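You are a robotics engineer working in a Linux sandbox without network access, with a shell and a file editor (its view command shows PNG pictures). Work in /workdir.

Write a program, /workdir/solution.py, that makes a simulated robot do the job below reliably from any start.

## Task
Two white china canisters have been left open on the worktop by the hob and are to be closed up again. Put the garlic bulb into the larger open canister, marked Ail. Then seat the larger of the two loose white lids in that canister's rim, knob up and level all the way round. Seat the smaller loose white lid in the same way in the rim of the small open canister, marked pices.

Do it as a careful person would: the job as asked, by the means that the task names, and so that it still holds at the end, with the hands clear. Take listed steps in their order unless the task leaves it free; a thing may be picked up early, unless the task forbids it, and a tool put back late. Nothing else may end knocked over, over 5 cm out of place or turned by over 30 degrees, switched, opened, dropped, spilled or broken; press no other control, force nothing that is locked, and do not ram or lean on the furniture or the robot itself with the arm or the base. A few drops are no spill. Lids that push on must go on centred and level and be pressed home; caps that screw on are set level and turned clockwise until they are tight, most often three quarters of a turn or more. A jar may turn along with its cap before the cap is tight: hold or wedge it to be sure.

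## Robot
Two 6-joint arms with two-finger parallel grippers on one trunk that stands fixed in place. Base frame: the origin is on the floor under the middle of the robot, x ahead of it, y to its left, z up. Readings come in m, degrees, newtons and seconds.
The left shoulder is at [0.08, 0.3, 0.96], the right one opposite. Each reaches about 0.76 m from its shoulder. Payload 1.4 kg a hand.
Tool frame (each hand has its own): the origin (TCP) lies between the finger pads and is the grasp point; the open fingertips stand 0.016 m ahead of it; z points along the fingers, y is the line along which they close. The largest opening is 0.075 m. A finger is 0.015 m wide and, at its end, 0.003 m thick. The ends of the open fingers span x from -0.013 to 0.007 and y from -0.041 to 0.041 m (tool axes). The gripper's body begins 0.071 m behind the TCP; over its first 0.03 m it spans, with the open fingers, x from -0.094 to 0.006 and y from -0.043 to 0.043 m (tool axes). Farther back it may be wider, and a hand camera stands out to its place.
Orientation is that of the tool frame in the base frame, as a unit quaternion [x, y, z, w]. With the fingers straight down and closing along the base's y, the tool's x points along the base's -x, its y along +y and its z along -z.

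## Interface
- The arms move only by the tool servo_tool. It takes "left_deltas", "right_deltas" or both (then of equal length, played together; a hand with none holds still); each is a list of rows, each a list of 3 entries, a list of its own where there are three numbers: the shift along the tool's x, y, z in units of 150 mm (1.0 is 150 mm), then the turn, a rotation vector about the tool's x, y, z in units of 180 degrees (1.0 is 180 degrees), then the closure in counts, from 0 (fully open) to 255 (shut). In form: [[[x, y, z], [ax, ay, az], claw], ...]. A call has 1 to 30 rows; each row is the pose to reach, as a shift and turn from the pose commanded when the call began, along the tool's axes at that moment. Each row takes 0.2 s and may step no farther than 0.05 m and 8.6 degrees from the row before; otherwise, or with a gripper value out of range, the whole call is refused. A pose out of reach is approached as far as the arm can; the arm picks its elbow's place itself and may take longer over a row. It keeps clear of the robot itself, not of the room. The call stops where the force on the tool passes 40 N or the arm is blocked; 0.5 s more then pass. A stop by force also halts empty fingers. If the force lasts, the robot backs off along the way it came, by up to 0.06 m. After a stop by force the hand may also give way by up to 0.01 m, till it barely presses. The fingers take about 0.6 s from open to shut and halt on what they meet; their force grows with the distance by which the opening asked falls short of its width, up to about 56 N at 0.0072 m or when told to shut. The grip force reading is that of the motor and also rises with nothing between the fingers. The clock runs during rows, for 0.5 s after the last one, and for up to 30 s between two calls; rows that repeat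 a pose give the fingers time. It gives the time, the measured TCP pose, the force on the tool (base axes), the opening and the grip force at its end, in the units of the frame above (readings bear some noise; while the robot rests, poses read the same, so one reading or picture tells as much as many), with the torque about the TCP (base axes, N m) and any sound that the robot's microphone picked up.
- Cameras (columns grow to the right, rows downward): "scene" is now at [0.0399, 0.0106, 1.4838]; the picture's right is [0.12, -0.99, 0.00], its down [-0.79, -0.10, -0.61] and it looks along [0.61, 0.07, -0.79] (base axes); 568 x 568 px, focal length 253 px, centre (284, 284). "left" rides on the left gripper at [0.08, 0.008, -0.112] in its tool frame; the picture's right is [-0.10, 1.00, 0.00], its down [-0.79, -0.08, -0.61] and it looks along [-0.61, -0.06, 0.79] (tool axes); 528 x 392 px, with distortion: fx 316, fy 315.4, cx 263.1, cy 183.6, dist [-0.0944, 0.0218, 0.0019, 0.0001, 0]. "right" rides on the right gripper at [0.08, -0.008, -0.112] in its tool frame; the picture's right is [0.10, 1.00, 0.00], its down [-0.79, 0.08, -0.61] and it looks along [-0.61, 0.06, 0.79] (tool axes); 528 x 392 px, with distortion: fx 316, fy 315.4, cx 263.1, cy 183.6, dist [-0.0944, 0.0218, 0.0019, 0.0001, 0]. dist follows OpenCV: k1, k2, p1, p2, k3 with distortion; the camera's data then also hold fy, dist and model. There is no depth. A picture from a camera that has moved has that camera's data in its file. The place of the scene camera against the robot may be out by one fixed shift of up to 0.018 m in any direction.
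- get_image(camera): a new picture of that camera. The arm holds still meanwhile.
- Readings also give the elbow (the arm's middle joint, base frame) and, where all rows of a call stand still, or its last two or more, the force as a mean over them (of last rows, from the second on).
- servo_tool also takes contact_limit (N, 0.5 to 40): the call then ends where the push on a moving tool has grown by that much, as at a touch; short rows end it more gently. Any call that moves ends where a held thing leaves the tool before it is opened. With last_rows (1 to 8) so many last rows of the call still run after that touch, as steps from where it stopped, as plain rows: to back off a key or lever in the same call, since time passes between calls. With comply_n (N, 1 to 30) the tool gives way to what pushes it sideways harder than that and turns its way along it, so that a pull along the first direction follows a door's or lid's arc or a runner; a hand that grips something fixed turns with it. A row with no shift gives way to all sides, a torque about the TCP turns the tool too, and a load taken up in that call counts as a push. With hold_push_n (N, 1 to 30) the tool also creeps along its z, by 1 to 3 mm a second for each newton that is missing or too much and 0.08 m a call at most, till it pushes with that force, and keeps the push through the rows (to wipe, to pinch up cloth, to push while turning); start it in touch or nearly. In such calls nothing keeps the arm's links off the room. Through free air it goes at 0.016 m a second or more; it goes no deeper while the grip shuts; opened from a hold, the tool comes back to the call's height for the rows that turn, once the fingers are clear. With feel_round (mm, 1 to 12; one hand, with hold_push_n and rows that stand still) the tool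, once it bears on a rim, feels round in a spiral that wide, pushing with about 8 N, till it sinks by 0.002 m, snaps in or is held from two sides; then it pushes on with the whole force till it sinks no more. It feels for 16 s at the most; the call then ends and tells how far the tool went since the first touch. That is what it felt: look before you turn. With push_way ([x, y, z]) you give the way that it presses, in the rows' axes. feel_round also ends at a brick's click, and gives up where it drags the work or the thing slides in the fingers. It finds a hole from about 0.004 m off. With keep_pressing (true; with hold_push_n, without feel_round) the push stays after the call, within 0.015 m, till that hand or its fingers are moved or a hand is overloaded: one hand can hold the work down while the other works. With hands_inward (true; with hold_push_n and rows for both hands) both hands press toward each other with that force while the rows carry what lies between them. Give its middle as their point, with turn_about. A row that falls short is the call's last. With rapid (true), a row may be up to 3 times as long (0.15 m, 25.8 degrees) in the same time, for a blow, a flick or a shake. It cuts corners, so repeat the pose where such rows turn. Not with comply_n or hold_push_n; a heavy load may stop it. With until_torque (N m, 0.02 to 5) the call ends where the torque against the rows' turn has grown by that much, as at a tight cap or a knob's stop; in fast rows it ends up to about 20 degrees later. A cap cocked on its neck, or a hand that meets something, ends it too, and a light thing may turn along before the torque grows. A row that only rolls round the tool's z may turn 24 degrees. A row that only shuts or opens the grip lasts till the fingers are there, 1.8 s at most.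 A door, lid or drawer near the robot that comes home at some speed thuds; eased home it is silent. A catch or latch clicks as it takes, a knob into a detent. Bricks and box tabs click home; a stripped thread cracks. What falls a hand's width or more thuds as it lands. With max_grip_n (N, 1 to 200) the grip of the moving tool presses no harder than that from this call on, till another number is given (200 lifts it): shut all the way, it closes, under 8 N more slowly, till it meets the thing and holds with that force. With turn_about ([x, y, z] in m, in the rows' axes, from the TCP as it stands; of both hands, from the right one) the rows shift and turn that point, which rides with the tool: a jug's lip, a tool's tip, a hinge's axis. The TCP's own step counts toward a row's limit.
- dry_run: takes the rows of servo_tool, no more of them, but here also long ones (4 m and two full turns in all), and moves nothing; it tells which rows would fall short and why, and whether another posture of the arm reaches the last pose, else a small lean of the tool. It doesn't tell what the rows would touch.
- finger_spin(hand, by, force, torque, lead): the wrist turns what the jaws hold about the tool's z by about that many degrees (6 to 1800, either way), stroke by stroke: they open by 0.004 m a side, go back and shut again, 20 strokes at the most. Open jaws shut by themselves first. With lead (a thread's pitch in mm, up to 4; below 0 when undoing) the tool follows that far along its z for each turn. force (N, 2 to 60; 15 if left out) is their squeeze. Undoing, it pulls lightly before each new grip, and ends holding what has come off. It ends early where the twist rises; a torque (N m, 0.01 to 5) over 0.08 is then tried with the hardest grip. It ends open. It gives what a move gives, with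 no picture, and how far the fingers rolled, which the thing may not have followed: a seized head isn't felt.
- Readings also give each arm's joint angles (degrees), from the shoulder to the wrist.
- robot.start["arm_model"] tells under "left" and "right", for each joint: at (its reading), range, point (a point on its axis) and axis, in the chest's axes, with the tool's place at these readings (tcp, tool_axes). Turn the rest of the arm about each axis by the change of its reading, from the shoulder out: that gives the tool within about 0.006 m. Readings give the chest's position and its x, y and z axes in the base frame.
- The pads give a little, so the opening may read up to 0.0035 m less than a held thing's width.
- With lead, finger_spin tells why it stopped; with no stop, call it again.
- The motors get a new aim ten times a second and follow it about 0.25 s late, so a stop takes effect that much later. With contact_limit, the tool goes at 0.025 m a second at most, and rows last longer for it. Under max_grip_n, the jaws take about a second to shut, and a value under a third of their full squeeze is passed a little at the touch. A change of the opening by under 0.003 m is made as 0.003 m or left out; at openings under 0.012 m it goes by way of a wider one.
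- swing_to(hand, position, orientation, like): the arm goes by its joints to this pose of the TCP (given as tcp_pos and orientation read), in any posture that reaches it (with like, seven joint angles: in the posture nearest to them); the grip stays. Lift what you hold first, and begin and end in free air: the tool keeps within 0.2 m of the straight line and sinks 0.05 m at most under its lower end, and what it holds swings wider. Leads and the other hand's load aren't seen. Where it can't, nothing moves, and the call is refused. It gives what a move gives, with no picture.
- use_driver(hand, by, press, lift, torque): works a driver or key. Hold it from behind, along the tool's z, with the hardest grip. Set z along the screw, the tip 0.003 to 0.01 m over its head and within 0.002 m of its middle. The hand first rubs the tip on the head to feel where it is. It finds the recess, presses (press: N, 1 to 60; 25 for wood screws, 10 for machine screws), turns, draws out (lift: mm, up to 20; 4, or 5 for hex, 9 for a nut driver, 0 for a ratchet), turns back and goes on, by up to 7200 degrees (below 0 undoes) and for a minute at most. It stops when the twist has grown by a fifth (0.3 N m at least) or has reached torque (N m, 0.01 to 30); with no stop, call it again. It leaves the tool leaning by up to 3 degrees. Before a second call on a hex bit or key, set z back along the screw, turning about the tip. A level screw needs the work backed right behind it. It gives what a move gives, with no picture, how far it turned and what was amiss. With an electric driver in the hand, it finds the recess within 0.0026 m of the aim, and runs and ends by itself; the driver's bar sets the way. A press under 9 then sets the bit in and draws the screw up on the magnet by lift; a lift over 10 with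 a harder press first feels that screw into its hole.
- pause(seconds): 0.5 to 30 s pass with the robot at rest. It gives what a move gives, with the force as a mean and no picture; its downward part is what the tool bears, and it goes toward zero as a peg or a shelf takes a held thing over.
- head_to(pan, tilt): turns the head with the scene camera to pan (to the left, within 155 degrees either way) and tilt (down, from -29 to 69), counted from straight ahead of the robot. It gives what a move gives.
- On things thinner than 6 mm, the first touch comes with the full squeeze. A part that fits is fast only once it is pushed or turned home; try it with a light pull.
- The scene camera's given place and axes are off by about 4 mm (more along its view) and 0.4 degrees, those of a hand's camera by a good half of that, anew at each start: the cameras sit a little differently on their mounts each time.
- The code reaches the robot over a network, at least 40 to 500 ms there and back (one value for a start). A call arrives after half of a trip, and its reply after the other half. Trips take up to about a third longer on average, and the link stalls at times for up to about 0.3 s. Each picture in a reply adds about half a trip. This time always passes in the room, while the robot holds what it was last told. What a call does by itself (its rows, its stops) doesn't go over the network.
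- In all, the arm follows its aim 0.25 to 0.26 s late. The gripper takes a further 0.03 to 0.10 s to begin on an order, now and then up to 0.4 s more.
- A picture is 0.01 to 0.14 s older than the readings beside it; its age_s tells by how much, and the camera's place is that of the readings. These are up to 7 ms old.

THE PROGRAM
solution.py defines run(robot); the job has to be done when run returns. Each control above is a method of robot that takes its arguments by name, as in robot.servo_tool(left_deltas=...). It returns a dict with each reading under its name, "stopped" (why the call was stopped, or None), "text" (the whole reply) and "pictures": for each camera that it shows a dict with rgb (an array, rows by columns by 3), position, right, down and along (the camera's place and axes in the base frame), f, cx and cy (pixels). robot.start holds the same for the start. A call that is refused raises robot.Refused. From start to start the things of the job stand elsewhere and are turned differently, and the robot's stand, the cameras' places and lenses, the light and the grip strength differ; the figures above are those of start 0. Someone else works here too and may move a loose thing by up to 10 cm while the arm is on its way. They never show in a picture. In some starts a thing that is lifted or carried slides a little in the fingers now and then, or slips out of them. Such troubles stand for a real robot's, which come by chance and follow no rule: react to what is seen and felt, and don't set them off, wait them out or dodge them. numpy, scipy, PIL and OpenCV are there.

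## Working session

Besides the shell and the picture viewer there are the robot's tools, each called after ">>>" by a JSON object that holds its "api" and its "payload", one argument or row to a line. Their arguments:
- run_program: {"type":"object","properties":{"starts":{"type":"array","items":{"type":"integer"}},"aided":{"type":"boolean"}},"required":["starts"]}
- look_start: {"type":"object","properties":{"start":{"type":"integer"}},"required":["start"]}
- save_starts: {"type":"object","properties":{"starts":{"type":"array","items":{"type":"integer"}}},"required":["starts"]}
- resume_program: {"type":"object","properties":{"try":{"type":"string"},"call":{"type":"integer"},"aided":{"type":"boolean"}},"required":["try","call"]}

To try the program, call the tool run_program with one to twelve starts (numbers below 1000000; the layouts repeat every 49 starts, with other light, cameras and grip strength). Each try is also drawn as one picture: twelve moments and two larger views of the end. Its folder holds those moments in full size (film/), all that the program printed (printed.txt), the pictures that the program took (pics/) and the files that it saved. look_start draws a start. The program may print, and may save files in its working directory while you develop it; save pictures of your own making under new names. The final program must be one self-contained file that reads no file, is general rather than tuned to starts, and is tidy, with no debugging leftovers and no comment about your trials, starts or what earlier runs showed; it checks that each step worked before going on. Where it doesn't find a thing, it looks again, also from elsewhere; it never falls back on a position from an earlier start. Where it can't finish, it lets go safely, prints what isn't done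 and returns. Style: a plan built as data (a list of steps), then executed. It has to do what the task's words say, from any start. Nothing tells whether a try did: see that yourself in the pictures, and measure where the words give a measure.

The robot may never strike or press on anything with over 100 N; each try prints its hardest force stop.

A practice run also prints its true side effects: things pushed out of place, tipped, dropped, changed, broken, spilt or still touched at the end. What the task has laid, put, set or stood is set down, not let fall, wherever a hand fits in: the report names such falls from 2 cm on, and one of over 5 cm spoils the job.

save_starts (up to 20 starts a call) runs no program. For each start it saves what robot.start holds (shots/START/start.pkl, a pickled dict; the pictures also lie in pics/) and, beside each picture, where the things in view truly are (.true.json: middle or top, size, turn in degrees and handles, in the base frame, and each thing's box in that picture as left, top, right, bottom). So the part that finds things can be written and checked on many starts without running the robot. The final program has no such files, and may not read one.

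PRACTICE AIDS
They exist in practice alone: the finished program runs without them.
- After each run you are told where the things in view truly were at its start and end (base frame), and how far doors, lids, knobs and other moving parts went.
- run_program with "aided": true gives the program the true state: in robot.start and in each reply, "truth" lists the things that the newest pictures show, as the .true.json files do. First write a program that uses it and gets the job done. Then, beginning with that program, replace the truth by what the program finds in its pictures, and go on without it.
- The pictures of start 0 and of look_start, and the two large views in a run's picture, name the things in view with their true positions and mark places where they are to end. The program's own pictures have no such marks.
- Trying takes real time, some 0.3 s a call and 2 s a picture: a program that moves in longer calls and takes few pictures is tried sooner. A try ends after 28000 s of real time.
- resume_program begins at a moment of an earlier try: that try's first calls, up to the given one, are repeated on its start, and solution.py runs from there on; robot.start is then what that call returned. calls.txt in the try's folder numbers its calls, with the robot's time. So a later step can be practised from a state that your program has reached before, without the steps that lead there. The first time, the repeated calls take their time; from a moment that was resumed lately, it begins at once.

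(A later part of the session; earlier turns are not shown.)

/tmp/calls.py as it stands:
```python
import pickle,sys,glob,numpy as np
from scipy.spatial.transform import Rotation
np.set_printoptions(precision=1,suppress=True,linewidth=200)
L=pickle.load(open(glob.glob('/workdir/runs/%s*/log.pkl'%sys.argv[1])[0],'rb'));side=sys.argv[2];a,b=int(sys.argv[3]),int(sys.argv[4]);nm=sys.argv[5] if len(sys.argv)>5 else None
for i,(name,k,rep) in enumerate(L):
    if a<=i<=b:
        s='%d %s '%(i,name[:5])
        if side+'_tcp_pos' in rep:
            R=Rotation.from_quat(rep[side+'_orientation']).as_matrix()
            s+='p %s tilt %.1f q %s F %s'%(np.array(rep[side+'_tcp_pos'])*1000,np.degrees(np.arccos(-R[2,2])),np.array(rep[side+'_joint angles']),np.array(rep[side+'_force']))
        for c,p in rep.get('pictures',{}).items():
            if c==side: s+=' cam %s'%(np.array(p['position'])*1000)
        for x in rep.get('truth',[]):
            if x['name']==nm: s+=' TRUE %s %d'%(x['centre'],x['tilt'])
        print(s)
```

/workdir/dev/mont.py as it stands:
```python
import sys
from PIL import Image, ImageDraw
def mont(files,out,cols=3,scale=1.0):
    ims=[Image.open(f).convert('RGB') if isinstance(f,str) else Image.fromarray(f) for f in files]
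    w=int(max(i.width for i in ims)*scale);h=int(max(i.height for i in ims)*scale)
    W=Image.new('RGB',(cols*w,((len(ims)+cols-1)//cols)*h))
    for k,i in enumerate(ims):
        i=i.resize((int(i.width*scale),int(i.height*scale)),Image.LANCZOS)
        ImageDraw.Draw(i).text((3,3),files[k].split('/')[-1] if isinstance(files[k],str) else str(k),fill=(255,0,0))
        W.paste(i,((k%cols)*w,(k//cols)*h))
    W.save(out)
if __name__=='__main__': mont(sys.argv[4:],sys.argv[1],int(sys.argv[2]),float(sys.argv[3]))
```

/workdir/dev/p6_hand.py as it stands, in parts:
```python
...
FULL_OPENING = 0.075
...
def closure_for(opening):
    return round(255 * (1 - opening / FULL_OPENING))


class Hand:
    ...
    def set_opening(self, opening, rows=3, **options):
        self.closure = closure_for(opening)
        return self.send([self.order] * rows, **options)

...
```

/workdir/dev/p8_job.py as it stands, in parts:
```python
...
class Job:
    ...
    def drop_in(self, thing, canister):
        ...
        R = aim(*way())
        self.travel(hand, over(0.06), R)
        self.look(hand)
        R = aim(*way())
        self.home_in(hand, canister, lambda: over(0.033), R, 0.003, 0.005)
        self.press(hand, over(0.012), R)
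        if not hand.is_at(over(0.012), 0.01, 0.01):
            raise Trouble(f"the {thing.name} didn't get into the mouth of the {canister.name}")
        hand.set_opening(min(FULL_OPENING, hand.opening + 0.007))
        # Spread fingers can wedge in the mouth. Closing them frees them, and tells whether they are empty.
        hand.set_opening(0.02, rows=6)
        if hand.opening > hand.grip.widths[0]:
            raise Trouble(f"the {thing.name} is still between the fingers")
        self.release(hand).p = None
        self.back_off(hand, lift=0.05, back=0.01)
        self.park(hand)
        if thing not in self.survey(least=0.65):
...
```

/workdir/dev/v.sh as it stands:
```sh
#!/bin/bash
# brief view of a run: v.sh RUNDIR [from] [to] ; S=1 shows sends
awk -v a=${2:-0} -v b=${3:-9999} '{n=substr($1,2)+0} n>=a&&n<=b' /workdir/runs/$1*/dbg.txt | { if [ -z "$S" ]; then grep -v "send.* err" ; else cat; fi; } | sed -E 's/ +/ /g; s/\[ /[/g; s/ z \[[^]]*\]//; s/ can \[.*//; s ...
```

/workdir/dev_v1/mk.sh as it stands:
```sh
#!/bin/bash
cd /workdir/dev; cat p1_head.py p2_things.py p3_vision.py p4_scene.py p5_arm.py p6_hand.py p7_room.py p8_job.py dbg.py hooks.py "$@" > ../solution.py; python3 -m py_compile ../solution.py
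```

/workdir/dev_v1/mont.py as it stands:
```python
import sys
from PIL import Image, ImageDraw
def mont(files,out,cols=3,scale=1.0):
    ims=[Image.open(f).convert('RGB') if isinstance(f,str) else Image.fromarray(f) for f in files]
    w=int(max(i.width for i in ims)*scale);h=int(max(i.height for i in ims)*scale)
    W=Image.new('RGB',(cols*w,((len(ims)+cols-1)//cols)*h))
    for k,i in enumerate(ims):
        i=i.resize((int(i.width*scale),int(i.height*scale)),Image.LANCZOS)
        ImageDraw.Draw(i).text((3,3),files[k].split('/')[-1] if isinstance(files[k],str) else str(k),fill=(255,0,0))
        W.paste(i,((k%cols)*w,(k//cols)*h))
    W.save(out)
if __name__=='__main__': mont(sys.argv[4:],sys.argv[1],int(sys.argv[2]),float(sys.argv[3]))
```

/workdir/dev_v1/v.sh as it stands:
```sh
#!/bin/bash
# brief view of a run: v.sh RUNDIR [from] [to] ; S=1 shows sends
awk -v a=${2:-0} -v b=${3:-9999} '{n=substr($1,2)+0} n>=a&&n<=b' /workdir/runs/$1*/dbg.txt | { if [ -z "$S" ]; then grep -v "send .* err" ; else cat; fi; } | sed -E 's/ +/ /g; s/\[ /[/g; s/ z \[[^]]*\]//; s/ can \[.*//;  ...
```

```bash
cd /workdir/dev; python3 - <<'E'
def sub(f,a,b):
    s=open(f).read();assert s.count(a)==1,(f,a,s.count(a));open(f,'w').write(s.replace(a,b))
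sub('p6_hand.py','return round(255 * (1 - opening / FULL_OPENING))','return max(0, round(255 * (1 - opening / FULL_OPENING)))')
sub('p8_job.py','hand.set_opening(min(FULL_OPENING, hand.opening + 0.007))','hand.set_opening(hand.opening + 0.007)')
E
./mk.sh; cd ..; dev/v.sh 028_start32 0 14; dev/v.sh 028_start25 42 75 | cut -c1-180; python3 /tmp/fin.py 028
```

```text
[3 7s] survey lc(622,-173,44)0.84 sc(670,-1,-20)0.89 ll(525,-60,70)0.91 sl(366,113,51)0.97 gg(721,183,-0)0.89 sc(804,-165,-0)0.87
[5 16s] look left lc:0.91/0.60 sc:0.76/0.84 ll:0.92/1.00 sl:0.99/0.19 gg:0.93/0.73 sc:0.90/0.24 shift [-19.9 0.6 7.2] tilt 27 s43 
[8 24s] look right lc:0.85/0.71 sc:0.85/0.81 ll:0.98/1.00 sl:0.99/0.38 sc:0.92/0.34 shift [-12.7 3.8 3.1] tilt 25 s36 
[9 29s] PLAN garlic cost 16.1 left grip 8/0 way [-10.1 56. ] off bearing 0 off axis -10 (array([56., 8., 90.]), 0)
[11 44s] look left sc:0.62/0.33 gg:0.82/1.00 sc:0.84/0.23 shift [-21.5 3.7 3.7] tilt 57 s60 
[11 44s] TROUBLE the left hand doesn't reach the garlic that way
[42 104s] look right lc:0.90/0.34 sc:0.93/0.68 ll:0.84/0.69 sl:0.70/0.43 shift [-20.1 16.4 5. ] tilt 56 s145 
[45 110s] look right lc:0.78/0.60 sl:0.81/0.41 shift [-20.1 16.6 4.3] tilt 56 s133 LOAD 0.91 0.80 grip [1.4 -0. 1.3] lean 0.3 yaw -3 TRUE [0.477, 0.021, 0.957] yaw -93 tilt 1
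[45 110s] PUT [22.2 59. ] tilt now 56
[47 115s] look right lc:0.96/0.26 sc:0.88/0.88 sc:0.79/0.78 shift [-19.9 16.8 4.9] tilt 42 s35 LOAD 0.73 0.80 grip [1.7 -0. 0.7] lean 14.1 yaw -14 TRUE [0.507, -0.105, 1.075] yaw -
[47 115s] PUT [22.6 56.5] tilt now 42
[50 124s] look right lc:0.60/0.47 sc:0.88/0.79 sc:0.92/0.44 shift [-19.9 15.2 4.1] tilt 56 s5 LOAD 0.85 0.79 grip [1.7 0. 0.7] lean 0.6 yaw -13 TRUE [0.625, -0.057, 1.055] yaw -104
[50 124s] REL est [-15.2 -6. 32.3] lean 0.6 dyaw 1 TRUE [-16. -7. 32.5] lean 1 dyaw 0
[50 124s] PUT [21.8 59. ] tilt now 56
[53 131s] look right lc:0.77/0.15 sc:0.88/0.47 sc:0.94/0.41 shift [-19.1 15. 4.3] tilt 59 s11 LOAD 0.85 0.79 grip [1.9 0. 0.3] lean 2.2 yaw -14 TRUE [0.641, -0.053, 1.041] yaw -105
[53 131s] REL est [1.5 -1.3 17.9] lean 2.2 dyaw 0 TRUE [0. -3. 18.5] lean 2 dyaw -1
[55 133s] look right lc:0.77/0.13 sc:0.86/0.50 sc:0.94/0.40 shift [-18.9 14.7 4.1] tilt 58 s13 LOAD 0.84 0.79 grip [1.8 -0. 0.4] lean 2.0 yaw -13 TRUE [0.641, -0.053, 1.037] yaw -1
[55 133s] REL est [1.1 -1.5 14.1] lean 2.0 dyaw 1 TRUE [0. -3. 14.5] lean 2 dyaw -1
[61 144s] look right lc:0.95/0.08 sc:0.88/0.80 ll:0.75/0.52 sc:0.96/0.47 shift [-19.2 14.5 4. ] tilt 60 s45 
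[61 144s] REL est [-1.7 -3.4 -0.1] lean 0.7 dyaw 1 TRUE [0. -3. -0.5] lean 0 dyaw -1
[63 147s] look right lc:0.98/0.13 sc:0.93/1.00 ll:0.82/0.52 sc:0.94/0.56 shift [-19. 13.8 4.2] tilt 55 s56 
[63 147s] REL est [-3.1 -4.5 0.3] lean 0.4 dyaw 1 TRUE [0. -3. -0.5] lean 0 dyaw -1
[63 147s] TROUBLE the large lid isn't seated true
[67 157s] survey lc(631,-40,76)0.89 sc(670,189,-25)0.92 ll(628,-45,-13)0.98 sl(414,210,59)0.98 sc(785,-111,0)0.84
[67 157s] PLAN large lid cost 1.7 right grip 2/0 way [24.2 62. ] off bearing -0 off axis 37 None
[69 162s] look right lc:0.98/0.11 sc:0.94/1.00 ll:0.78/0.53 sc:0.86/0.61 shift [-19.2 13.4 4.4] tilt 54 s53 
[69 162s] REL est [-3.7 -4.9 0.4] lean 0.4 dyaw 1 TRUE [0. -3. -0.5] lean 0 dyaw -1
[71 166s] look right lc:0.97/0.08 sc:0.89/0.76 ll:0.84/0.53 sc:0.97/0.44 shift [-19.5 13.1 3.9] tilt 62 s47 
[71 166s] REL est [-4.2 -4.7 -0.6] lean 2.0 dyaw -1 TRUE [0. -3. -0.5] lean 0 dyaw -1
[75 172s] look right lc:0.81/0.12 sc:0.83/0.73 ll:0.77/0.46 sc:0.94/0.43 shift [-19.5 13.5 3.7] tilt 62 s40 
[75 172s] REL est [-0. -2.3 -0.8] lean 1.0 dyaw -2 TRUE [0. -3. -0.5] lean 0 dyaw -1
028_start12 large s20 held lean  0.3 est  -1.2  0.7 true  -2.6  1.6 |  -3.1 -0.6;  -1.7  0.3; TRUE  -2.2  0.2
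028_start12 small s53 held lean  0.5 est   1.0  1.0 true  -0.1  1.0 |   0.7  0.1;   1.5  0.1; TRUE   0.0  0.0
028_start20 large s12 held lean 13.1 est  -3.9  0.6 true  -4.9  1.1 |   0.2 -0.2;  -0.7 -0.4; TRUE  -1.3  0.5
028_start20 small s37 held lean  0.2 est   0.1 -1.5 true  -0.7 -1.2 |   0.3 -1.2;   0.8 -1.2; TRUE  -0.7 -1.2
028_start21 large s 8 held lean 11.6 est  -1.4  1.2 true  -2.2 -0.0 |  -0.2  0.1;  -0.1  0.6; TRUE  -0.9  0.4
028_start21 small s24 held lean  0.6 est  -0.9  0.3 true  -0.9 -0.4 |   0.3  0.0;  -0.1  0.1; TRUE   0.0  0.0
028_start22 large s19 held lean  0.9 est  -0.9 -0.6 true  -2.2 -0.5 |   0.8 -1.0;   0.8 -0.5; TRUE  -0.2 -1.0
028_start22 small s18 held lean  0.4 est   0.5 -0.0 true   0.0  0.0 |   0.9  0.6;   1.8  0.5; TRUE   1.0  0.3
028_start23 large s18 held lean  2.7 est   0.0  0.7 true  -0.9  0.3 |  -2.5  1.0;  -3.7  1.2; TRUE  -2.8  1.0
028_start23 small s16 held lean  0.4 est  -0.8 -0.6 true  -1.7 -1.4 |  -0.4  0.0;  -0.0  0.2; TRUE  -1.9 -0.5
028_start25 large s13 held lean  2.0 est   0.4 -1.8 true  -1.2 -2.7 |  -2.9 -2.4;  -4.7 -2.8; TRUE  -1.2 -2.7
028_start25 large s30 held lean  1.2 est  -0.5 -0.1 true  -3.0 -1.9 |  -2.9 -1.0;  -3.2 -1.2; TRUE  -2.1 -2.3
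028_start25 small s17 held lean  1.4 est   0.1 -0.8 true   1.2 -0.8 |  -0.6  0.2;  -0.6  0.1; TRUE  -2.0 -0.4
028_start26 large s41 held lean  0.4 est  -1.9 -0.3 true  -3.2  0.2 |  -0.6 -0.1;  -1.5 -0.6; TRUE  -0.9  0.4
028_start26 small s13 held lean  1.5 est  -1.6  0.5 true  -1.3  0.5 |   0.5  1.7;  -0.3  2.2; TRUE   0.5  1.3
028_start28 large s31 held lean  1.1 est  -1.3  0.1 true  -4.1  0.0 |   2.4 -0.7;   0.1 -0.9; TRUE  -1.2 -0.7
028_start28 small s21 held lean  8.0 est  -0.5  0.2 true  -1.3  0.6 |  -1.3 -0.8;  -1.5 -0.3; TRUE  -0.9 -0.4
028_start29 large s 9 held lean  0.7 est  -0.3 -0.8 true  -1.2 -0.7 |   1.7 -0.2;   2.8 -0.1; TRUE   1.0 -0.3
028_start29 small s23 held lean  0.3 est   0.2 -1.4 true  -0.4 -2.2 |   0.2 -0.8;  -0.4 -0.8; TRUE   0.3 -1.0
028_start30 large s18 held lean  0.4 est  -1.7 -1.5 true  -2.5 -1.4 |  -0.8 -0.9;  -1.4 -1.0; TRUE  -0.3 -1.0
028_start30 small s42 held lean  0.3 est   0.3  1.6 true  -0.7  1.9 |  -0.5  1.3;  -0.3  1.1; TRUE   0.6  1.3
028_start31 large s17 held lean 11.3 est  -2.2  1.8 true  -3.6  2.0 |   0.0  1.6;  -0.8  1.8; TRUE  -0.7  1.2
028_start31 small s16 held lean  6.0 est  -0.8  0.4 true  -2.4  1.4 |  -1.8  0.3;  -2.1  0.5; TRUE  -2.4  1.4
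```

>>> {"api": "run_program", "payload": {
  "starts": [32,33,35,36,37,38,40,41,42,43,44,45],
  "aided": true
}}

```text
start 32: the program ran to its end; ended at 299 s after 129 calls; force stops 0; side effects: none; picture: runs/029_start32/film.png
truly, at the start (base frame, m): garlic bulb middle [0.733, 0.178, 0.926], turned -121.0 degrees; garlic canister middle [0.634, -0.177, 0.955], turned 133.0 degrees; garlic canister lid middle [0.536, -0.064, 0.918], turned 160.0 degrees; spice canister lid middle [0.377, 0.11, 0.918], turned 51.0 degrees; spice canister middle [0.682, -0.005, 0.944], turned -113.0 degrees; dishwasher program dial middle [0.53, -0.102, 0.777], turned to 0.0 degrees (shut 0.0, open 240.0); dishwasher power button middle [0.494, -0.053, 0.771], slid to -0.0 (shut 0.0, open 0.002); salt canister middle [0.819, -0.171, 0.955], turned -135.0 degrees
truly, at the end (base frame, m): garlic canister middle [0.634, -0.177, 0.955], turned 133.0 degrees; garlic canister lid middle [0.632, -0.177, 1.022], turned 133.0 degrees; spice canister lid middle [0.687, -0.005, 1.0], turned 70.0 degrees; spice canister middle [0.682, -0.005, 0.944], turned -112.0 degrees
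truly, parts that move: dishwasher program dial turns from 0 (shut) to 240 (open) degrees: 0 at the start, 0 to 0 on the way, 0 at the end; dishwasher power button slides from 0 (shut) to 2 (open) mm: -0 at the start, -0 to -0 on the way, -0 at the end; dishwasher start button slides from 0 (shut) to 2 (open) mm: -0 at the start, -0 to -0 on the way, -0 at the end
put the garlic into the large canister: the left hand doesn't reach the garlic that way

start 33: the program ran to its end; ended at 202 s after 94 calls; force stops 0; side effects: none; picture: runs/029_start33/film.png
truly, at the start (base frame, m): garlic bulb middle [0.583, 0.119, 0.926], turned -1.0 degrees; garlic canister middle [0.541, -0.153, 0.955], turned 0.0 degrees; garlic canister lid middle [0.521, 0.002, 0.918], turned -75.0 degrees; spice canister lid middle [0.381, 0.11, 0.918], turned -123.0 degrees; spice canister middle [0.647, 0.024, 0.944], turned 75.0 degrees; dishwasher start button middle [0.362, -0.377, 0.771], slid to -0.0 (shut 0.0, open 0.002); salt canister middle [0.58, -0.318, 0.955], turned -180.0 degrees; dishwasher program dial middle [0.353, -0.097, 0.777], turned to 0.0 degrees (shut 0.0, open 240.0); salt canister lid middle [0.58, -0.318, 1.022], turned -180.0 degrees; bottle of white wine middle [0.714, -0.358, 1.035], turned 161.0 degrees
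truly, at the end (base frame, m): garlic canister middle [0.541, -0.153, 0.955], turned 0.0 degrees; garlic canister lid middle [0.54, -0.152, 1.022], turned -91.0 degrees; spice canister lid middle [0.645, 0.026, 1.0], turned -104.0 degrees; spice canister middle [0.647, 0.024, 0.944], turned 75.0 degrees; salt canister lid middle [0.58, -0.318, 1.022], turned -180.0 degrees; salt canister middle [0.58, -0.318, 0.955], turned -180.0 degrees; bottle of white wine middle [0.714, -0.358, 1.035], turned 161.0 degrees; dishwasher program dial middle [0.353, -0.097, 0.777], turned to 0.0 degrees (shut 0.0, open 240.0); bottle of apple juice middle [0.715, -0.18, 1.0], turned 151.0 degrees
truly, parts that move: dishwasher start button slides from 0 (shut) to 2 (open) mm: -0 at the start, -0 to -0 on the way, -0 at the end; dishwasher program dial turns from 0 (shut) to 240 (open) degrees: 0 at the start, 0 to 0 on the way, 0 at the end; dishwasher power button slides from 0 (shut) to 2 (open) mm: -0 at the start, -0 to -0 on the way, -0 at the end
seat the large lid on the large canister: the right hand doesn't see the large lid where it was

start 35: the program ran to its end; ended at 207 s after 90 calls; force stops 0; side effects: none; picture: runs/029_start35/film.png
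truly, at the start (base frame, m): garlic bulb middle [0.609, 0.344, 0.926], turned -172.0 degrees; garlic canister middle [0.595, -0.059, 0.955], turned -20.0 degrees; garlic canister lid middle [0.499, 0.093, 0.918], turned -37.0 degrees; spice canister lid middle [0.424, 0.224, 0.918], turned -72.0 degrees; spice canister middle [0.653, 0.18, 0.944], turned -131.0 degrees; dishwasher program dial middle [0.459, -0.031, 0.777], turned to 0.0 degrees (shut 0.0, open 240.0); dishwasher start button middle [0.664, -0.223, 0.771], slid to -0.0 (shut 0.0, open 0.002); salt canister middle [0.748, -0.1, 0.955], turned -135.0 degrees; salt canister lid middle [0.748, -0.1, 1.022], turned -135.0 degrees
truly, at the end (base frame, m): garlic canister middle [0.595, -0.059, 0.955], turned -20.0 degrees; garlic canister lid middle [0.597, -0.059, 1.022], turned -20.0 degrees; spice canister lid middle [0.651, 0.181, 1.0], turned -41.0 degrees; spice canister middle [0.653, 0.18, 0.944], turned -131.0 degrees
truly, parts that move: dishwasher program dial turns from 0 (shut) to 240 (open) degrees: 0 at the start, 0 to 0 on the way, 0 at the end; dishwasher start button slides from 0 (shut) to 2 (open) mm: -0 at the start, -0 to -0 on the way, -0 at the end; dishwasher power button slides from 0 (shut) to 2 (open) mm: -0 at the start, -0 to -0 on the way, -0 at the end

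start 36: the program ran to its end; ended at 262 s after 119 calls; force stops 0; side effects: none; picture: runs/029_start36/film.png
truly, at the start (base frame, m): garlic bulb middle [0.73, 0.291, 0.926], turned 137.0 degrees; garlic canister middle [0.655, -0.177, 0.955], turned -84.0 degrees; garlic canister lid middle [0.566, -0.037, 0.918], turned 79.0 degrees; spice canister lid middle [0.428, 0.025, 0.918], turned -176.0 degrees; spice canister middle [0.677, 0.119, 0.944], turned 15.0 degrees; dishwasher program dial middle [0.601, -0.173, 0.777], turned to 0.0 degrees (shut 0.0, open 240.0)
truly, at the end (base frame, m): garlic canister middle [0.655, -0.177, 0.955], turned -84.0 degrees; garlic canister lid middle [0.655, -0.18, 1.022], turned 7.0 degrees; spice canister lid middle [0.676, 0.119, 1.0], turned -167.0 degrees; spice canister middle [0.677, 0.119, 0.944], turned 15.0 degrees
truly, parts that move: dishwasher program dial turns from 0 (shut) to 240 (open) degrees: 0 at the start, 0 to 0 on the way, 0 at the end; dishwasher power button slides from 0 (shut) to 2 (open) mm: -0 at the start, -0 to -0 on the way, -0 at the end; dishwasher start button slides from 0 (shut) to 2 (open) mm: -0 at the start, -0 to -0 on the way, -0 at the end
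seat the large lid on the large canister: the right hand doesn't see the large lid where it was

start 37: the program ran to its end; ended at 217 s after 86 calls; force stops 0; side effects: none; picture: runs/029_start37/film.png
truly, at the start (base frame, m): garlic bulb middle [0.67, 0.286, 0.926], turned -147.0 degrees; garlic canister middle [0.573, -0.136, 0.955], turned 129.0 degrees; garlic canister lid middle [0.46, -0.027, 0.918], turned 119.0 degrees; spice canister lid middle [0.397, 0.119, 0.918], turned 106.0 degrees; spice canister middle [0.545, 0.094, 0.944], turned -36.0 degrees; dishwasher program dial middle [0.459, -0.102, 0.777], turned to 0.0 degrees (shut 0.0, open 240.0); dishwasher power button middle [0.423, -0.053, 0.771], slid to -0.0 (shut 0.0, open 0.002); salt canister middle [0.776, -0.144, 0.955], turned -135.0 degrees; salt canister lid middle [0.776, -0.144, 1.022], turned -135.0 degrees
truly, at the end (base frame, m): garlic canister middle [0.573, -0.136, 0.955], turned 129.0 degrees; garlic canister lid middle [0.573, -0.136, 1.022], turned 130.0 degrees; spice canister lid middle [0.545, 0.095, 1.0], turned 145.0 degrees; spice canister middle [0.545, 0.094, 0.944], turned -36.0 degrees; dishwasher program dial middle [0.459, -0.102, 0.777], turned to 0.0 degrees (shut 0.0, open 240.0)
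truly, parts that move: dishwasher program dial turns from 0 (shut) to 240 (open) degrees: 0 at the start, 0 to 0 on the way, 0 at the end; dishwasher power button slides from 0 (shut) to 2 (open) mm: -0 at the start, -0 to -0 on the way, -0 at the end; dishwasher start button slides from 0 (shut) to 2 (open) mm: -0 at the start, -0 to -0 on the way, -0 at the end

start 38: the program ran to its end; ended at 207 s after 90 calls; force stops 0; side effects: none; picture: runs/029_start38/film.png
truly, at the start (base frame, m): garlic bulb middle [0.486, 0.289, 0.926], turned 36.0 degrees; garlic canister middle [0.556, -0.083, 0.955], turned 120.0 degrees; garlic canister lid middle [0.443, 0.018, 0.918], turned -45.0 degrees; spice canister lid middle [0.372, 0.089, 0.918], turned -135.0 degrees; spice canister middle [0.586, 0.163, 0.944], turned -131.0 degrees; dishwasher program dial middle [0.459, -0.031, 0.777], turned to 0.0 degrees (shut 0.0, open 240.0); dishwasher start button middle [0.664, -0.223, 0.771], slid to -0.0 (shut 0.0, open 0.002); salt canister middle [0.747, -0.102, 0.955], turned -135.0 degrees; salt canister lid middle [0.747, -0.102, 1.022], turned -135.0 degrees
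truly, at the end (base frame, m): garlic canister middle [0.556, -0.083, 0.955], turned 120.0 degrees; garlic canister lid middle [0.556, -0.083, 1.022], turned -61.0 degrees; spice canister lid middle [0.584, 0.165, 1.0], turned -131.0 degrees; spice canister middle [0.586, 0.163, 0.944], turned -131.0 degrees
truly, parts that move: dishwasher program dial turns from 0 (shut) to 240 (open) degrees: 0 at the start, 0 to 0 on the way, 0 at the end; dishwasher start button slides from 0 (shut) to 2 (open) mm: -0 at the start, -0 to -0 on the way, -0 at the end; dishwasher power button slides from 0 (shut) to 2 (open) mm: -0 at the start, -0 to -0 on the way, -0 at the end

start 40: the program ran to its end; ended at 259 s after 120 calls; force stops 0; side effects: none; picture: runs/029_start40/film.png
truly, at the start (base frame, m): garlic bulb middle [0.711, 0.145, 0.926], turned 93.0 degrees; garlic canister middle [0.49, -0.288, 0.955], turned 14.0 degrees; garlic canister lid middle [0.477, -0.044, 0.918], turned 65.0 degrees; spice canister lid middle [0.601, 0.162, 0.918], turned -156.0 degrees; spice canister middle [0.62, -0.129, 0.944], turned 121.0 degrees; dishwasher start button middle [0.362, -0.377, 0.771], slid to -0.0 (shut 0.0, open 0.002); dishwasher program dial middle [0.353, -0.097, 0.777], turned to 0.0 degrees (shut 0.0, open 240.0); salt canister middle [0.634, -0.35, 0.955], turned -180.0 degrees; salt canister lid middle [0.634, -0.35, 1.022], turned -180.0 degrees
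truly, at the end (base frame, m): garlic canister middle [0.49, -0.288, 0.955], turned 14.0 degrees; garlic canister lid middle [0.489, -0.288, 1.022], turned 15.0 degrees; spice canister lid middle [0.621, -0.128, 1.0], turned 119.0 degrees; spice canister middle [0.62, -0.129, 0.944], turned 121.0 degrees; salt canister lid middle [0.634, -0.35, 1.022], turned -180.0 degrees; salt canister middle [0.634, -0.35, 0.955], turned -180.0 degrees; dishwasher program dial middle [0.353, -0.097, 0.777], turned to 0.0 degrees (shut 0.0, open 240.0)
truly, parts that move: dishwasher start button slides from 0 (shut) to 2 (open) mm: -0 at the start, -0 to -0 on the way, -0 at the end; dishwasher program dial turns from 0 (shut) to 240 (open) degrees: 0 at the start, 0 to 0 on the way, 0 at the end
seat the large lid on the large canister: the right hand doesn't see the large lid where it was

start 41: the program ran to its end; ended at 193 s after 86 calls; force stops 0; side effects: none; picture: runs/029_start41/film.png
truly, at the start (base frame, m): garlic bulb middle [0.589, 0.31, 0.926], turned 125.0 degrees; garlic canister middle [0.617, -0.089, 0.955], turned 55.0 degrees; garlic canister lid middle [0.46, 0.106, 0.918], turned -45.0 degrees; spice canister lid middle [0.419, 0.21, 0.918], turned -27.0 degrees; spice canister middle [0.633, 0.192, 0.944], turned 157.0 degrees; dishwasher program dial middle [0.459, -0.031, 0.777], turned to 0.0 degrees (shut 0.0, open 240.0); dishwasher start button middle [0.664, -0.223, 0.771], slid to -0.0 (shut 0.0, open 0.002)
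truly, at the end (base frame, m): garlic canister middle [0.617, -0.089, 0.955], turned 55.0 degrees; garlic canister lid middle [0.616, -0.089, 1.022], turned -35.0 degrees; spice canister lid middle [0.633, 0.191, 1.0], turned -23.0 degrees; spice canister middle [0.633, 0.192, 0.944], turned 157.0 degrees
truly, parts that move: dishwasher program dial turns from 0 (shut) to 240 (open) degrees: 0 at the start, 0 to 0 on the way, 0 at the end; dishwasher start button slides from 0 (shut) to 2 (open) mm: -0 at the start, -0 to -0 on the way, -0 at the end; dishwasher power button slides from 0 (shut) to 2 (open) mm: -0 at the start, -0 to -0 on the way, -0 at the end

start 42: the program ran to its end; ended at 386 s after 144 calls; force stops 0; side effects: none; picture: runs/029_start42/film.png
truly, at the start (base frame, m): garlic bulb middle [0.603, 0.32, 0.926], turned 143.0 degrees; garlic canister middle [0.73, -0.064, 0.955], turned -61.0 degrees; garlic canister lid middle [0.435, 0.03, 0.918], turned 106.0 degrees; spice canister lid middle [0.527, 0.158, 0.918], turned -37.0 degrees; spice canister middle [0.626, 0.096, 0.944], turned -139.0 degrees; dishwasher program dial middle [0.53, -0.102, 0.777], turned to 0.0 degrees (shut 0.0, open 240.0); dishwasher power button middle [0.494, -0.053, 0.771], slid to -0.0 (shut 0.0, open 0.002)
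truly, at the end (base frame, m): garlic canister middle [0.73, -0.064, 0.955], turned -61.0 degrees; garlic canister lid middle [0.73, -0.062, 1.022], turned 118.0 degrees; spice canister lid middle [0.627, 0.096, 1.0], turned -46.0 degrees; spice canister middle [0.626, 0.096, 0.944], turned -139.0 degrees
truly, parts that move: dishwasher program dial turns from 0 (shut) to 240 (open) degrees: 0 at the start, 0 to 0 on the way, 0 at the end; dishwasher power button slides from 0 (shut) to 2 (open) mm: -0 at the start, -0 to -0 on the way, -0 at the end; dishwasher start button slides from 0 (shut) to 2 (open) mm: -0 at the start, -0 to -0 on the way, -0 at the end
put the garlic into the large canister: the right hand doesn't see the garlic where it was
put the garlic into the large canister: the right hand doesn't see the garlic where it was
put the garlic into the large canister: the right hand doesn't see the garlic where it was
put the garlic into the large canister: the right hand doesn't see the garlic where it was

start 43: the program ran to its end; ended at 233 s after 87 calls; force stops 0; side effects: none; picture: runs/029_start43/film.png
truly, at the start (base frame, m): garlic bulb middle [0.501, 0.216, 0.926], turned -173.0 degrees; garlic canister middle [0.591, -0.15, 0.955], turned -136.0 degrees; garlic canister lid middle [0.488, 0.027, 0.918], turned 75.0 degrees; spice canister lid middle [0.419, 0.129, 0.918], turned 17.0 degrees; spice canister middle [0.677, 0.112, 0.944], turned -59.0 degrees; dishwasher program dial middle [0.459, -0.102, 0.777], turned to 0.0 degrees (shut 0.0, open 240.0); dishwasher power button middle [0.423, -0.053, 0.771], slid to -0.0 (shut 0.0, open 0.002); dishwasher start button middle [0.664, -0.294,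 0.771], slid to -0.0 (shut 0.0, open 0.002); salt canister middle [0.771, -0.148, 0.955], turned -135.0 degrees; salt canister lid middle [0.771, -0.148, 1.022], turned -135.0 degrees
truly, at the end (base frame, m): garlic canister middle [0.591, -0.15, 0.955], turned -136.0 degrees; garlic canister lid middle [0.59, -0.15, 1.022], turned 43.0 degrees; spice canister lid middle [0.677, 0.112, 1.0], turned 32.0 degrees; spice canister middle [0.677, 0.112, 0.944], turned -59.0 degrees; dishwasher program dial middle [0.459, -0.102, 0.777], turned to 0.0 degrees (shut 0.0, open 240.0)
truly, parts that move: dishwasher program dial turns from 0 (shut) to 240 (open) degrees: 0 at the start, 0 to 0 on the way, 0 at the end; dishwasher power button slides from 0 (shut) to 2 (open) mm: -0 at the start, -0 to -0 on the way, -0 at the end; dishwasher start button slides from 0 (shut) to 2 (open) mm: -0 at the start, -0 to -0 on the way, -0 at the end

start 44: the program ran to its end; ended at 252 s after 110 calls; force stops 0; side effects: none; picture: runs/029_start44/film.png
truly, at the start (base frame, m): garlic bulb middle [0.583, 0.25, 0.926], turned -32.0 degrees; garlic canister middle [0.686, -0.141, 0.955], turned 109.0 degrees; garlic canister lid middle [0.513, 0.068, 0.918], turned 42.0 degrees; spice canister lid middle [0.333, 0.129, 0.918], turned -150.0 degrees; spice canister middle [0.686, 0.17, 0.944], turned 12.0 degrees; dishwasher program dial middle [0.459, -0.031, 0.777], turned to 0.0 degrees (shut 0.0, open 240.0); dishwasher start button middle [0.664, -0.223, 0.771], slid to -0.0 (shut 0.0, open 0.002)
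truly, at the end (base frame, m): garlic canister middle [0.686, -0.141, 0.955], turned 109.0 degrees; garlic canister lid middle [0.687, -0.142, 1.022], turned 19.0 degrees; spice canister lid middle [0.686, 0.168, 1.0], turned -169.0 degrees; spice canister middle [0.686, 0.17, 0.944], turned 12.0 degrees
truly, parts that move: dishwasher program dial turns from 0 (shut) to 240 (open) degrees: 0 at the start, 0 to 0 on the way, 0 at the end; dishwasher start button slides from 0 (shut) to 2 (open) mm: -0 at the start, -0 to -0 on the way, -0 at the end; dishwasher power button slides from 0 (shut) to 2 (open) mm: -0 at the start, -0 to -0 on the way, -0 at the end

start 45: the program ran to its end; ended at 257 s after 113 calls; force stops 0; side effects: none; picture: runs/029_start45/film.png
truly, at the start (base frame, m): garlic bulb middle [0.543, 0.318, 0.926], turned 115.0 degrees; garlic canister middle [0.536, -0.143, 0.955], turned -45.0 degrees; garlic canister lid middle [0.47, -0.025, 0.918], turned 130.0 degrees; spice canister lid middle [0.427, 0.095, 0.918], turned 177.0 degrees; spice canister middle [0.635, 0.139, 0.944], turned 180.0 degrees; dishwasher program dial middle [0.459, -0.102, 0.777], turned to 0.0 degrees (shut 0.0, open 240.0); dishwasher power button middle [0.423, -0.053, 0.771], slid to -0.0 (shut 0.0, open 0.002); dishwasher start button middle [0.664, -0.294, 0.771], slid to -0.0 (shut 0.0, open 0.002); salt canister middle [0.748, -0.171, 0.955], turned -135.0 degrees; salt canister lid middle [0.748, -0.171, 1.022], turned -135.0 degrees
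truly, at the end (base frame, m): garlic canister middle [0.536, -0.143, 0.955], turned -45.0 degrees; garlic canister lid middle [0.535, -0.143, 1.022], turned 135.0 degrees; spice canister lid middle [0.636, 0.139, 1.0], turned -180.0 degrees; spice canister middle [0.635, 0.139, 0.944], turned 179.0 degrees; dishwasher program dial middle [0.459, -0.102, 0.777], turned to 0.0 degrees (shut 0.0, open 240.0)
truly, parts that move: dishwasher program dial turns from 0 (shut) to 240 (open) degrees: 0 at the start, 0 to 0 on the way, 0 at the end; dishwasher power button slides from 0 (shut) to 2 (open) mm: -0 at the start, -0 to -0 on the way, -0 at the end; dishwasher start button slides from 0 (shut) to 2 (open) mm: -0 at the start, -0 to -0 on the way, -0 at the end
seat the small lid on the small canister: the left hand doesn't see the small lid where it was
seat the small lid on the small canister: the small lid slipped out of the left hand
```

```bash
cd /workdir; dev/v.sh 029_start42 0 80 | cut -c1-170; dev/v.sh 029_start32 108 130 | cut -c1-190
```

```text
[3 8s] survey lc(728,-49,23)0.90 sc(625,107,47)0.90 ll(437,42,15)0.97 sl(527,168,51)0.98 gg(604,329,0)0.90 sc(835,-132,-0)0.87
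[5 17s] look left lc:0.72/0.56 sc:0.85/0.99 ll:0.81/1.00 sl:0.97/1.00 gg:0.92/1.00 sc:0.97/0.08 shift [-3.9 7.5 2.6] tilt 25 s42 
[8 26s] look right lc:0.85/0.96 sc:0.78/0.30 ll:0.96/1.00 sl:0.96/1.00 gg:0.89/1.00 sc?:0.33/0.41 shift [7.8 7.6 2.5] tilt 23 s42 
[9 32s] PLAN garlic cost 11.6 left grip 2/0 way [3.1 53. ] off bearing -0 off axis 3 (array([56., -2., 90.]), 0)
[11 47s] look left sc:0.74/0.41 sl:0.88/0.09 gg:0.89/1.00 shift [-7.1 9.6 2.7] tilt 53 s185 
[13 52s] look left gg:0.88/1.00 shift [-6.7 10.1 2.2] tilt 53 s134 
[15 55s] look left gg:0.82/1.00 shift [-6.8 10.2 1.7] tilt 53 s126 
[18 61s] look left shift [-6.8 10.2 1.7] tilt 52 s114 LOAD 0.73 0.75 grip [-0.8 0. 1.2] lean 0.6 yaw -0 TRUE [0.597, 0.319, 0.964] yaw 143 tilt 1
[18 61s] PUT [-56.6 46. ] tilt now 52
[21 71s] look left lc:0.73/0.62 shift [-6. 9.9 2.7] tilt 44 s18 LOAD 0.61 0.75 grip [-0.8 0. 1.2] lean 9.2 yaw -60 TRUE [0.559, -0.031, 0.958] yaw 84 tilt 9
[23 74s] look left lc:0.53/0.48 shift [-5.5 9.5 2.5] tilt 45 s30 LOAD 0.66 0.75 grip [-0.8 0. 1.2] lean 7.6 yaw -60 TRUE [0.561, -0.034, 0.934] yaw 84 tilt 7
[30 90s] survey lc(728,-51,29)0.90 sc(625,107,44)0.90 ll(437,42,15)0.97 sl(528,169,53)0.98 gg(570,-27,0)0.77 sc(835,-131,0)0.87
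[30 90s] PLAN garlic cost 4.8 right grip 2/0 way [28.1 53. ] off bearing -0 off axis 28 None
[32 98s] look right lc:0.83/0.59 sc:0.89/0.72 ll:0.89/0.38 sl:0.90/0.88 gg:0.44/1.00 sc:0.83/0.55 shift [5. 6.9 0.8] tilt 53 s172 
[32 98s] look right lc:0.83/0.58 sc:0.90/0.72 ll:0.90/0.38 sl:0.93/0.88 gg:0.44/1.00 sc:0.87/0.57 shift [3.9 7.9 1.2] tilt 53 s172 
[34 106s] look right lc:0.85/0.55 sc:0.81/0.75 sl:0.89/0.65 gg?:0.34/1.00 sc:0.93/0.62 shift [2.1 8.2 0.6] tilt 53 s119 
[34 106s] look right lc:0.85/0.55 sc:0.80/0.75 sl:0.90/0.65 gg?:0.35/1.00 sc:0.94/0.62 shift [1.8 8. 0.5] tilt 53 s119 
[34 106s] TROUBLE the right hand doesn't see the garlic where it was
[38 117s] survey lc(729,-50,28)0.90 sc(624,107,44)0.90 ll(437,45,16)0.97 sl(525,167,53)0.98 gg(570,-27,0)0.77 sc(840,-135,0)0.87
[38 117s] PLAN garlic cost 5.1 right grip 2/0 way [28.1 53. ] off bearing 0 off axis 28 None
[40 124s] look right lc:0.79/0.59 sc:0.91/0.73 ll:0.91/0.35 sl:0.93/0.89 gg:0.42/1.00 sc:0.92/0.58 shift [2.7 8.1 1.1] tilt 53 s166 
[40 124s] look right lc:0.79/0.59 sc:0.91/0.73 ll:0.92/0.35 sl:0.93/0.89 gg?:0.41/1.00 sc:0.92/0.58 shift [2.7 8.3 1.1] tilt 53 s166 
[40 124s] TROUBLE the right hand doesn't see the garlic where it was
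[44 135s] survey lc(729,-50,28)0.90 sc(624,108,44)0.90 ll(436,45,16)0.97 sl(525,166,54)0.98 gg(570,-27,0)0.77 sc(840,-135,-0)0.87
[44 135s] PLAN garlic cost 5.1 right grip 2/0 way [28.2 53. ] off bearing 0 off axis 28 None
[46 143s] look right lc:0.83/0.58 sc:0.91/0.73 ll:0.93/0.37 sl:0.91/0.89 gg:0.44/1.00 sc:0.92/0.59 shift [2.8 8.4 1.3] tilt 53 s166 
[46 143s] look right lc:0.84/0.58 sc:0.91/0.73 ll:0.93/0.37 sl:0.91/0.89 gg:0.43/1.00 sc:0.92/0.58 shift [2.9 8.5 1.5] tilt 53 s166 
[48 148s] look right lc:0.84/0.55 sc:0.79/0.75 sl:0.91/0.60 gg?:0.35/1.00 sc:0.92/0.62 shift [2.7 7. 0.5] tilt 53 s119 
[48 148s] look right lc:0.84/0.56 sc:0.78/0.75 sl:0.91/0.62 gg?:0.36/1.00 sc:0.91/0.62 shift [2.6 6. 0.2] tilt 53 s119 
[48 148s] TROUBLE the right hand doesn't see the garlic where it was
[52 160s] survey lc(729,-50,28)0.90 sc(624,107,43)0.90 ll(436,45,16)0.97 sl(525,167,54)0.98 gg(570,-27,0)0.77 sc(840,-135,-0)0.87
[52 160s] PLAN garlic cost 5.1 right grip 2/0 way [28.2 53. ] off bearing 0 off axis 28 None
[54 167s] look right lc:0.83/0.58 sc:0.89/0.73 ll:0.92/0.36 sl:0.93/0.91 gg:0.43/1.00 sc:0.92/0.58 shift [2.8 7.3 1.3] tilt 53 s165 
[54 167s] look right lc:0.83/0.58 sc:0.89/0.73 ll:0.93/0.36 sl:0.92/0.91 gg:0.44/1.00 sc:0.92/0.58 shift [2.9 7.7 1.3] tilt 53 s165 
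[56 172s] look right lc:0.83/0.56 sc:0.81/0.74 sl:0.92/0.58 gg?:0.34/1.00 sc:0.92/0.64 shift [2.2 7.3 0.1] tilt 53 s119 
[56 172s] look right lc:0.83/0.56 sc:0.81/0.74 sl:0.92/0.58 gg?:0.36/1.00 sc:0.93/0.64 shift [2.1 6.8 -0.3] tilt 53 s119 
[56 172s] TROUBLE the right hand doesn't see the garlic where it was
[60 184s] survey lc(729,-50,28)0.90 sc(624,107,43)0.90 ll(436,44,16)0.97 sl(525,166,54)0.98 gg(570,-27,-0)0.77 sc(840,-135,-0)0.87
[60 184s] PLAN garlic cost 5.1 right grip 2/0 way [28.2 53. ] off bearing 0 off axis 28 None
[62 191s] look right lc:0.84/0.59 sc:0.90/0.73 ll:0.92/0.36 sl:0.93/0.91 gg:0.42/1.00 sc:0.92/0.57 shift [2.8 7.4 1. ] tilt 53 s166 
[62 191s] look right lc:0.84/0.59 sc:0.90/0.73 ll:0.93/0.36 sl:0.93/0.91 gg:0.43/1.00 sc:0.92/0.57 shift [2.9 7.6 1.1] tilt 53 s166 
[64 196s] look right lc:0.83/0.55 sc:0.80/0.75 sl:0.92/0.60 gg?:0.37/1.00 sc:0.91/0.61 shift [2.6 6.7 0.6] tilt 53 s118 
[64 196s] look right lc:0.83/0.55 sc:0.80/0.75 sl:0.91/0.65 gg:0.44/1.00 sc:0.91/0.61 shift [3.1 4.5 0.6] tilt 53 s118 
[66 201s] look right lc:0.83/0.41 sc:0.73/0.44 sl:0.85/0.41 gg:0.48/0.90 sc:0.99/0.15 shift [3.4 4.4 -0.2] tilt 53 s107 
[66 201s] look right lc:0.84/0.40 sc:0.76/0.42 sl:0.85/0.41 gg:0.55/0.89 sc:0.99/0.15 shift [4.7 4.3 -1.1] tilt 53 s107 
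[68 205s] look right lc:0.82/0.41 sc:0.79/0.44 sl:0.86/0.43 gg:0.51/0.90 sc:0.99/0.15 shift [4.8 4.3 -1.7] tilt 53 s107 
[68 205s] look right lc:0.82/0.41 sc:0.80/0.44 sl:0.86/0.44 gg:0.51/0.92 sc:0.99/0.15 shift [4.5 4.8 -1.7] tilt 53 s107 
[71 213s] look right lc:0.71/0.38 sc:0.77/0.55 sl:0.92/0.47 sc:0.89/0.38 shift [3.4 4.7 -2.2] tilt 52 s96 LOAD 0.50 0.73 grip [-1.1 0. 3.1] lean 0.8 yaw -0 TRUE [0.559, -
[71 213s] PUT [20.4 76. ] tilt now 52
[73 217s] look right lc:0.84/0.47 sc:0.82/0.64 sc:0.83/0.84 shift [2.2 7.6 0.3] tilt 51 s29 LOAD 0.54 0.77 grip [-1.1 0. 3.1] lean 1.7 yaw -7 TRUE [0.596, -0.107, 1.076] 
[73 217s] PUT [20.4 76. ] tilt now 51
[75 224s] look right lc:0.81/0.12 sc:0.95/0.21 shift [1.4 7.2 -2. ] tilt 76 s10 LOAD 0.62 0.77 grip [-3.3 0. 8.5] lean 5.9 yaw -7 TRUE [0.724, -0.067, 1.074] yaw 80 tilt 
[75 224s] PUT [20.4 76. ] tilt now 76
[78 230s] look right lc:0.85/0.19 sc:0.90/0.25 shift [1.8 6.4 -2.1] tilt 76 s23 LOAD 0.66 0.71 grip [-3.3 0. 8.5] lean 6.0 yaw -7 TRUE [0.72, -0.069, 1.049] yaw 79 tilt 2
[109 259s] look left lc:0.92/0.15 sc:0.75/0.74 sc:0.83/0.38 shift [-23.5 -0.3 5.7] tilt 56 s258 LOAD 0.83 0.71 grip [-1.4 -0. 1.8] lean 0.6 yaw 51 TRUE [0.369, 0.113, 0.959] yaw 52 tilt 0
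[109 259s] PUT [-25.8 70. ] tilt now 56
[111 263s] look left lc:0.90/1.00 sc:0.76/0.69 sc:0.68/0.37 shift [-25.3 2. 5.7] tilt 53 s49 LOAD 0.83 0.71 grip [-1.2 0. 1.7] lean 2.8 yaw 69 TRUE [0.551, 0.056, 1.053] yaw 70 tilt 3
[111 263s] PUT [-26. 72.] tilt now 53
[114 272s] look left lc:0.61/0.14 sc:0.86/0.11 sc:0.94/0.54 shift [-30.4 4. 4.4] tilt 72 s8 LOAD 0.83 0.71 grip [-1.4 -0. 2. ] lean 16.2 yaw 70 TRUE [0.676, -0.003, 1.044] yaw 69 tilt 16
[114 272s] REL est [-7.6 3.1 43.1] lean 16.2 dyaw 1 TRUE [-6. 2. 43.5] lean 16 dyaw 2
[114 272s] PUT [-26.8 74. ] tilt now 72
[117 278s] look left lc:0.83/0.17 sc:0.87/0.16 sc:0.92/0.46 shift [-30.6 2.7 5. ] tilt 74 s20 LOAD 0.81 0.70 grip [-1.4 0. 2. ] lean 18.7 yaw 68 TRUE [0.68, -0.007, 1.025] yaw 68 tilt 18
[117 278s] REL est [-4.2 -1.3 24. ] lean 18.7 dyaw -0 TRUE [-2. -2. 24.5] lean 18 dyaw 1
[120 281s] look left lc:0.85/0.17 sc:0.76/0.16 sc:0.92/0.45 shift [-30.7 2.5 4.2] tilt 73 s19 LOAD 0.81 0.70 grip [-1.3 -0. 1.9] lean 17.8 yaw 69 TRUE [0.68, -0.004, 1.024] yaw 68 tilt 17
[120 281s] REL est [-4.5 1.3 22.6] lean 17.8 dyaw -0 TRUE [-2. 1. 23.5] lean 17 dyaw 1
[126 291s] look left lc:0.83/0.21 sl:0.96/0.49 sc:0.88/0.47 shift [-29.9 2.3 4.9] tilt 75 s52 
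[126 291s] REL est [0.3 1. -1.1] lean 0.9 dyaw 1 TRUE [5. 0. -0.5] lean 0 dyaw 2
[128 294s] look left lc:0.88/1.00 sc:0.85/0.42 sl:0.93/0.51 sc:0.83/0.64 shift [-26.5 2.3 5.7] tilt 55 s58 
[128 294s] REL est [2.3 1.1 0.2] lean 0.7 dyaw 1 TRUE [5. 0. -0.5] lean 0 dyaw 2
```

```bash
cd /workdir; python3 dev/mont.py /tmp/m.png 2 0.75 runs/029_start42/d032_right.jpg runs/029_start42/d034_right.jpg runs/029_start32/d120_left.jpg runs/029_start32/d128_left.jpg; python3 /tmp/calls.py 029_start42 right 22 34 "garlic bulb" | cut -c1-200
```

```text
22 servo p [ 321.3 -364.7 1100.6] tilt 36.5 q [-13.  -18.9   0.   96.9  65.5  90.5  -3.6] F [1.8 0.  1. ] TRUE [0.561, -0.034, 0.934] 7
23 get_i  TRUE [0.561, -0.034, 0.934] 7
24 servo p [ 321.3 -364.7 1100.5] tilt 36.5 q [-13.  -19.    0.   96.9  65.5  90.5  -3.6] F [0.9 0.1 1.8] TRUE [0.565, -0.036, 0.926] 1
25 servo p [ 321.2 -364.7 1100.5] tilt 36.5 q [-13.  -19.    0.   96.9  65.5  90.5  -3.6] F [1.5 0.2 1.6] TRUE [0.565, -0.036, 0.926] 1
26 servo p [ 321.2 -364.7 1100.5] tilt 36.5 q [-13.  -19.    0.   96.9  65.5  90.5  -3.6] F [1.8 0.1 1.7] TRUE [0.565, -0.036, 0.926] 0
27 servo p [ 321.2 -364.7 1100.4] tilt 36.5 q [-13.  -19.    0.   96.9  65.5  90.5  -3.6] F [ 1.1 -0.1  2.3] TRUE [0.565, -0.036, 0.926] 0
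28 servo p [ 321.2 -364.7 1100.4] tilt 36.5 q [-13.  -19.    0.   96.9  65.5  90.5  -3.6] F [ 1.8 -0.2  1.5] TRUE [0.565, -0.036, 0.926] 0
29 servo p [ 321.2 -364.7 1100.3] tilt 36.5 q [-13.  -19.    0.   96.9  65.5  90.5  -3.6] F [1.3 0.3 0.7] TRUE [0.565, -0.036, 0.926] 0
30 get_i  TRUE [0.565, -0.036, 0.926] 0
31 servo p [496.7 -78.8 952.7] tilt 54.0 q [ 27.5  14.1   0.  109.8   2.2  91.5  -1.6] F [ 0.4 -0.5  2.4] TRUE [0.565, -0.036, 0.926] 0
32 get_i  cam [ 378.3 -149.4  954.1] TRUE [0.565, -0.036, 0.926] 0
33 servo p [547.1 -51.3 953.4] tilt 53.8 q [27.3 26.   0.  93.1  7.  90.5 -1.3] F [-4.2 -2.7 -0.9] TRUE [0.565, -0.036, 0.926] 0
34 get_i  cam [ 429.9 -122.9  955. ] TRUE [0.565, -0.036, 0.926] 0
```

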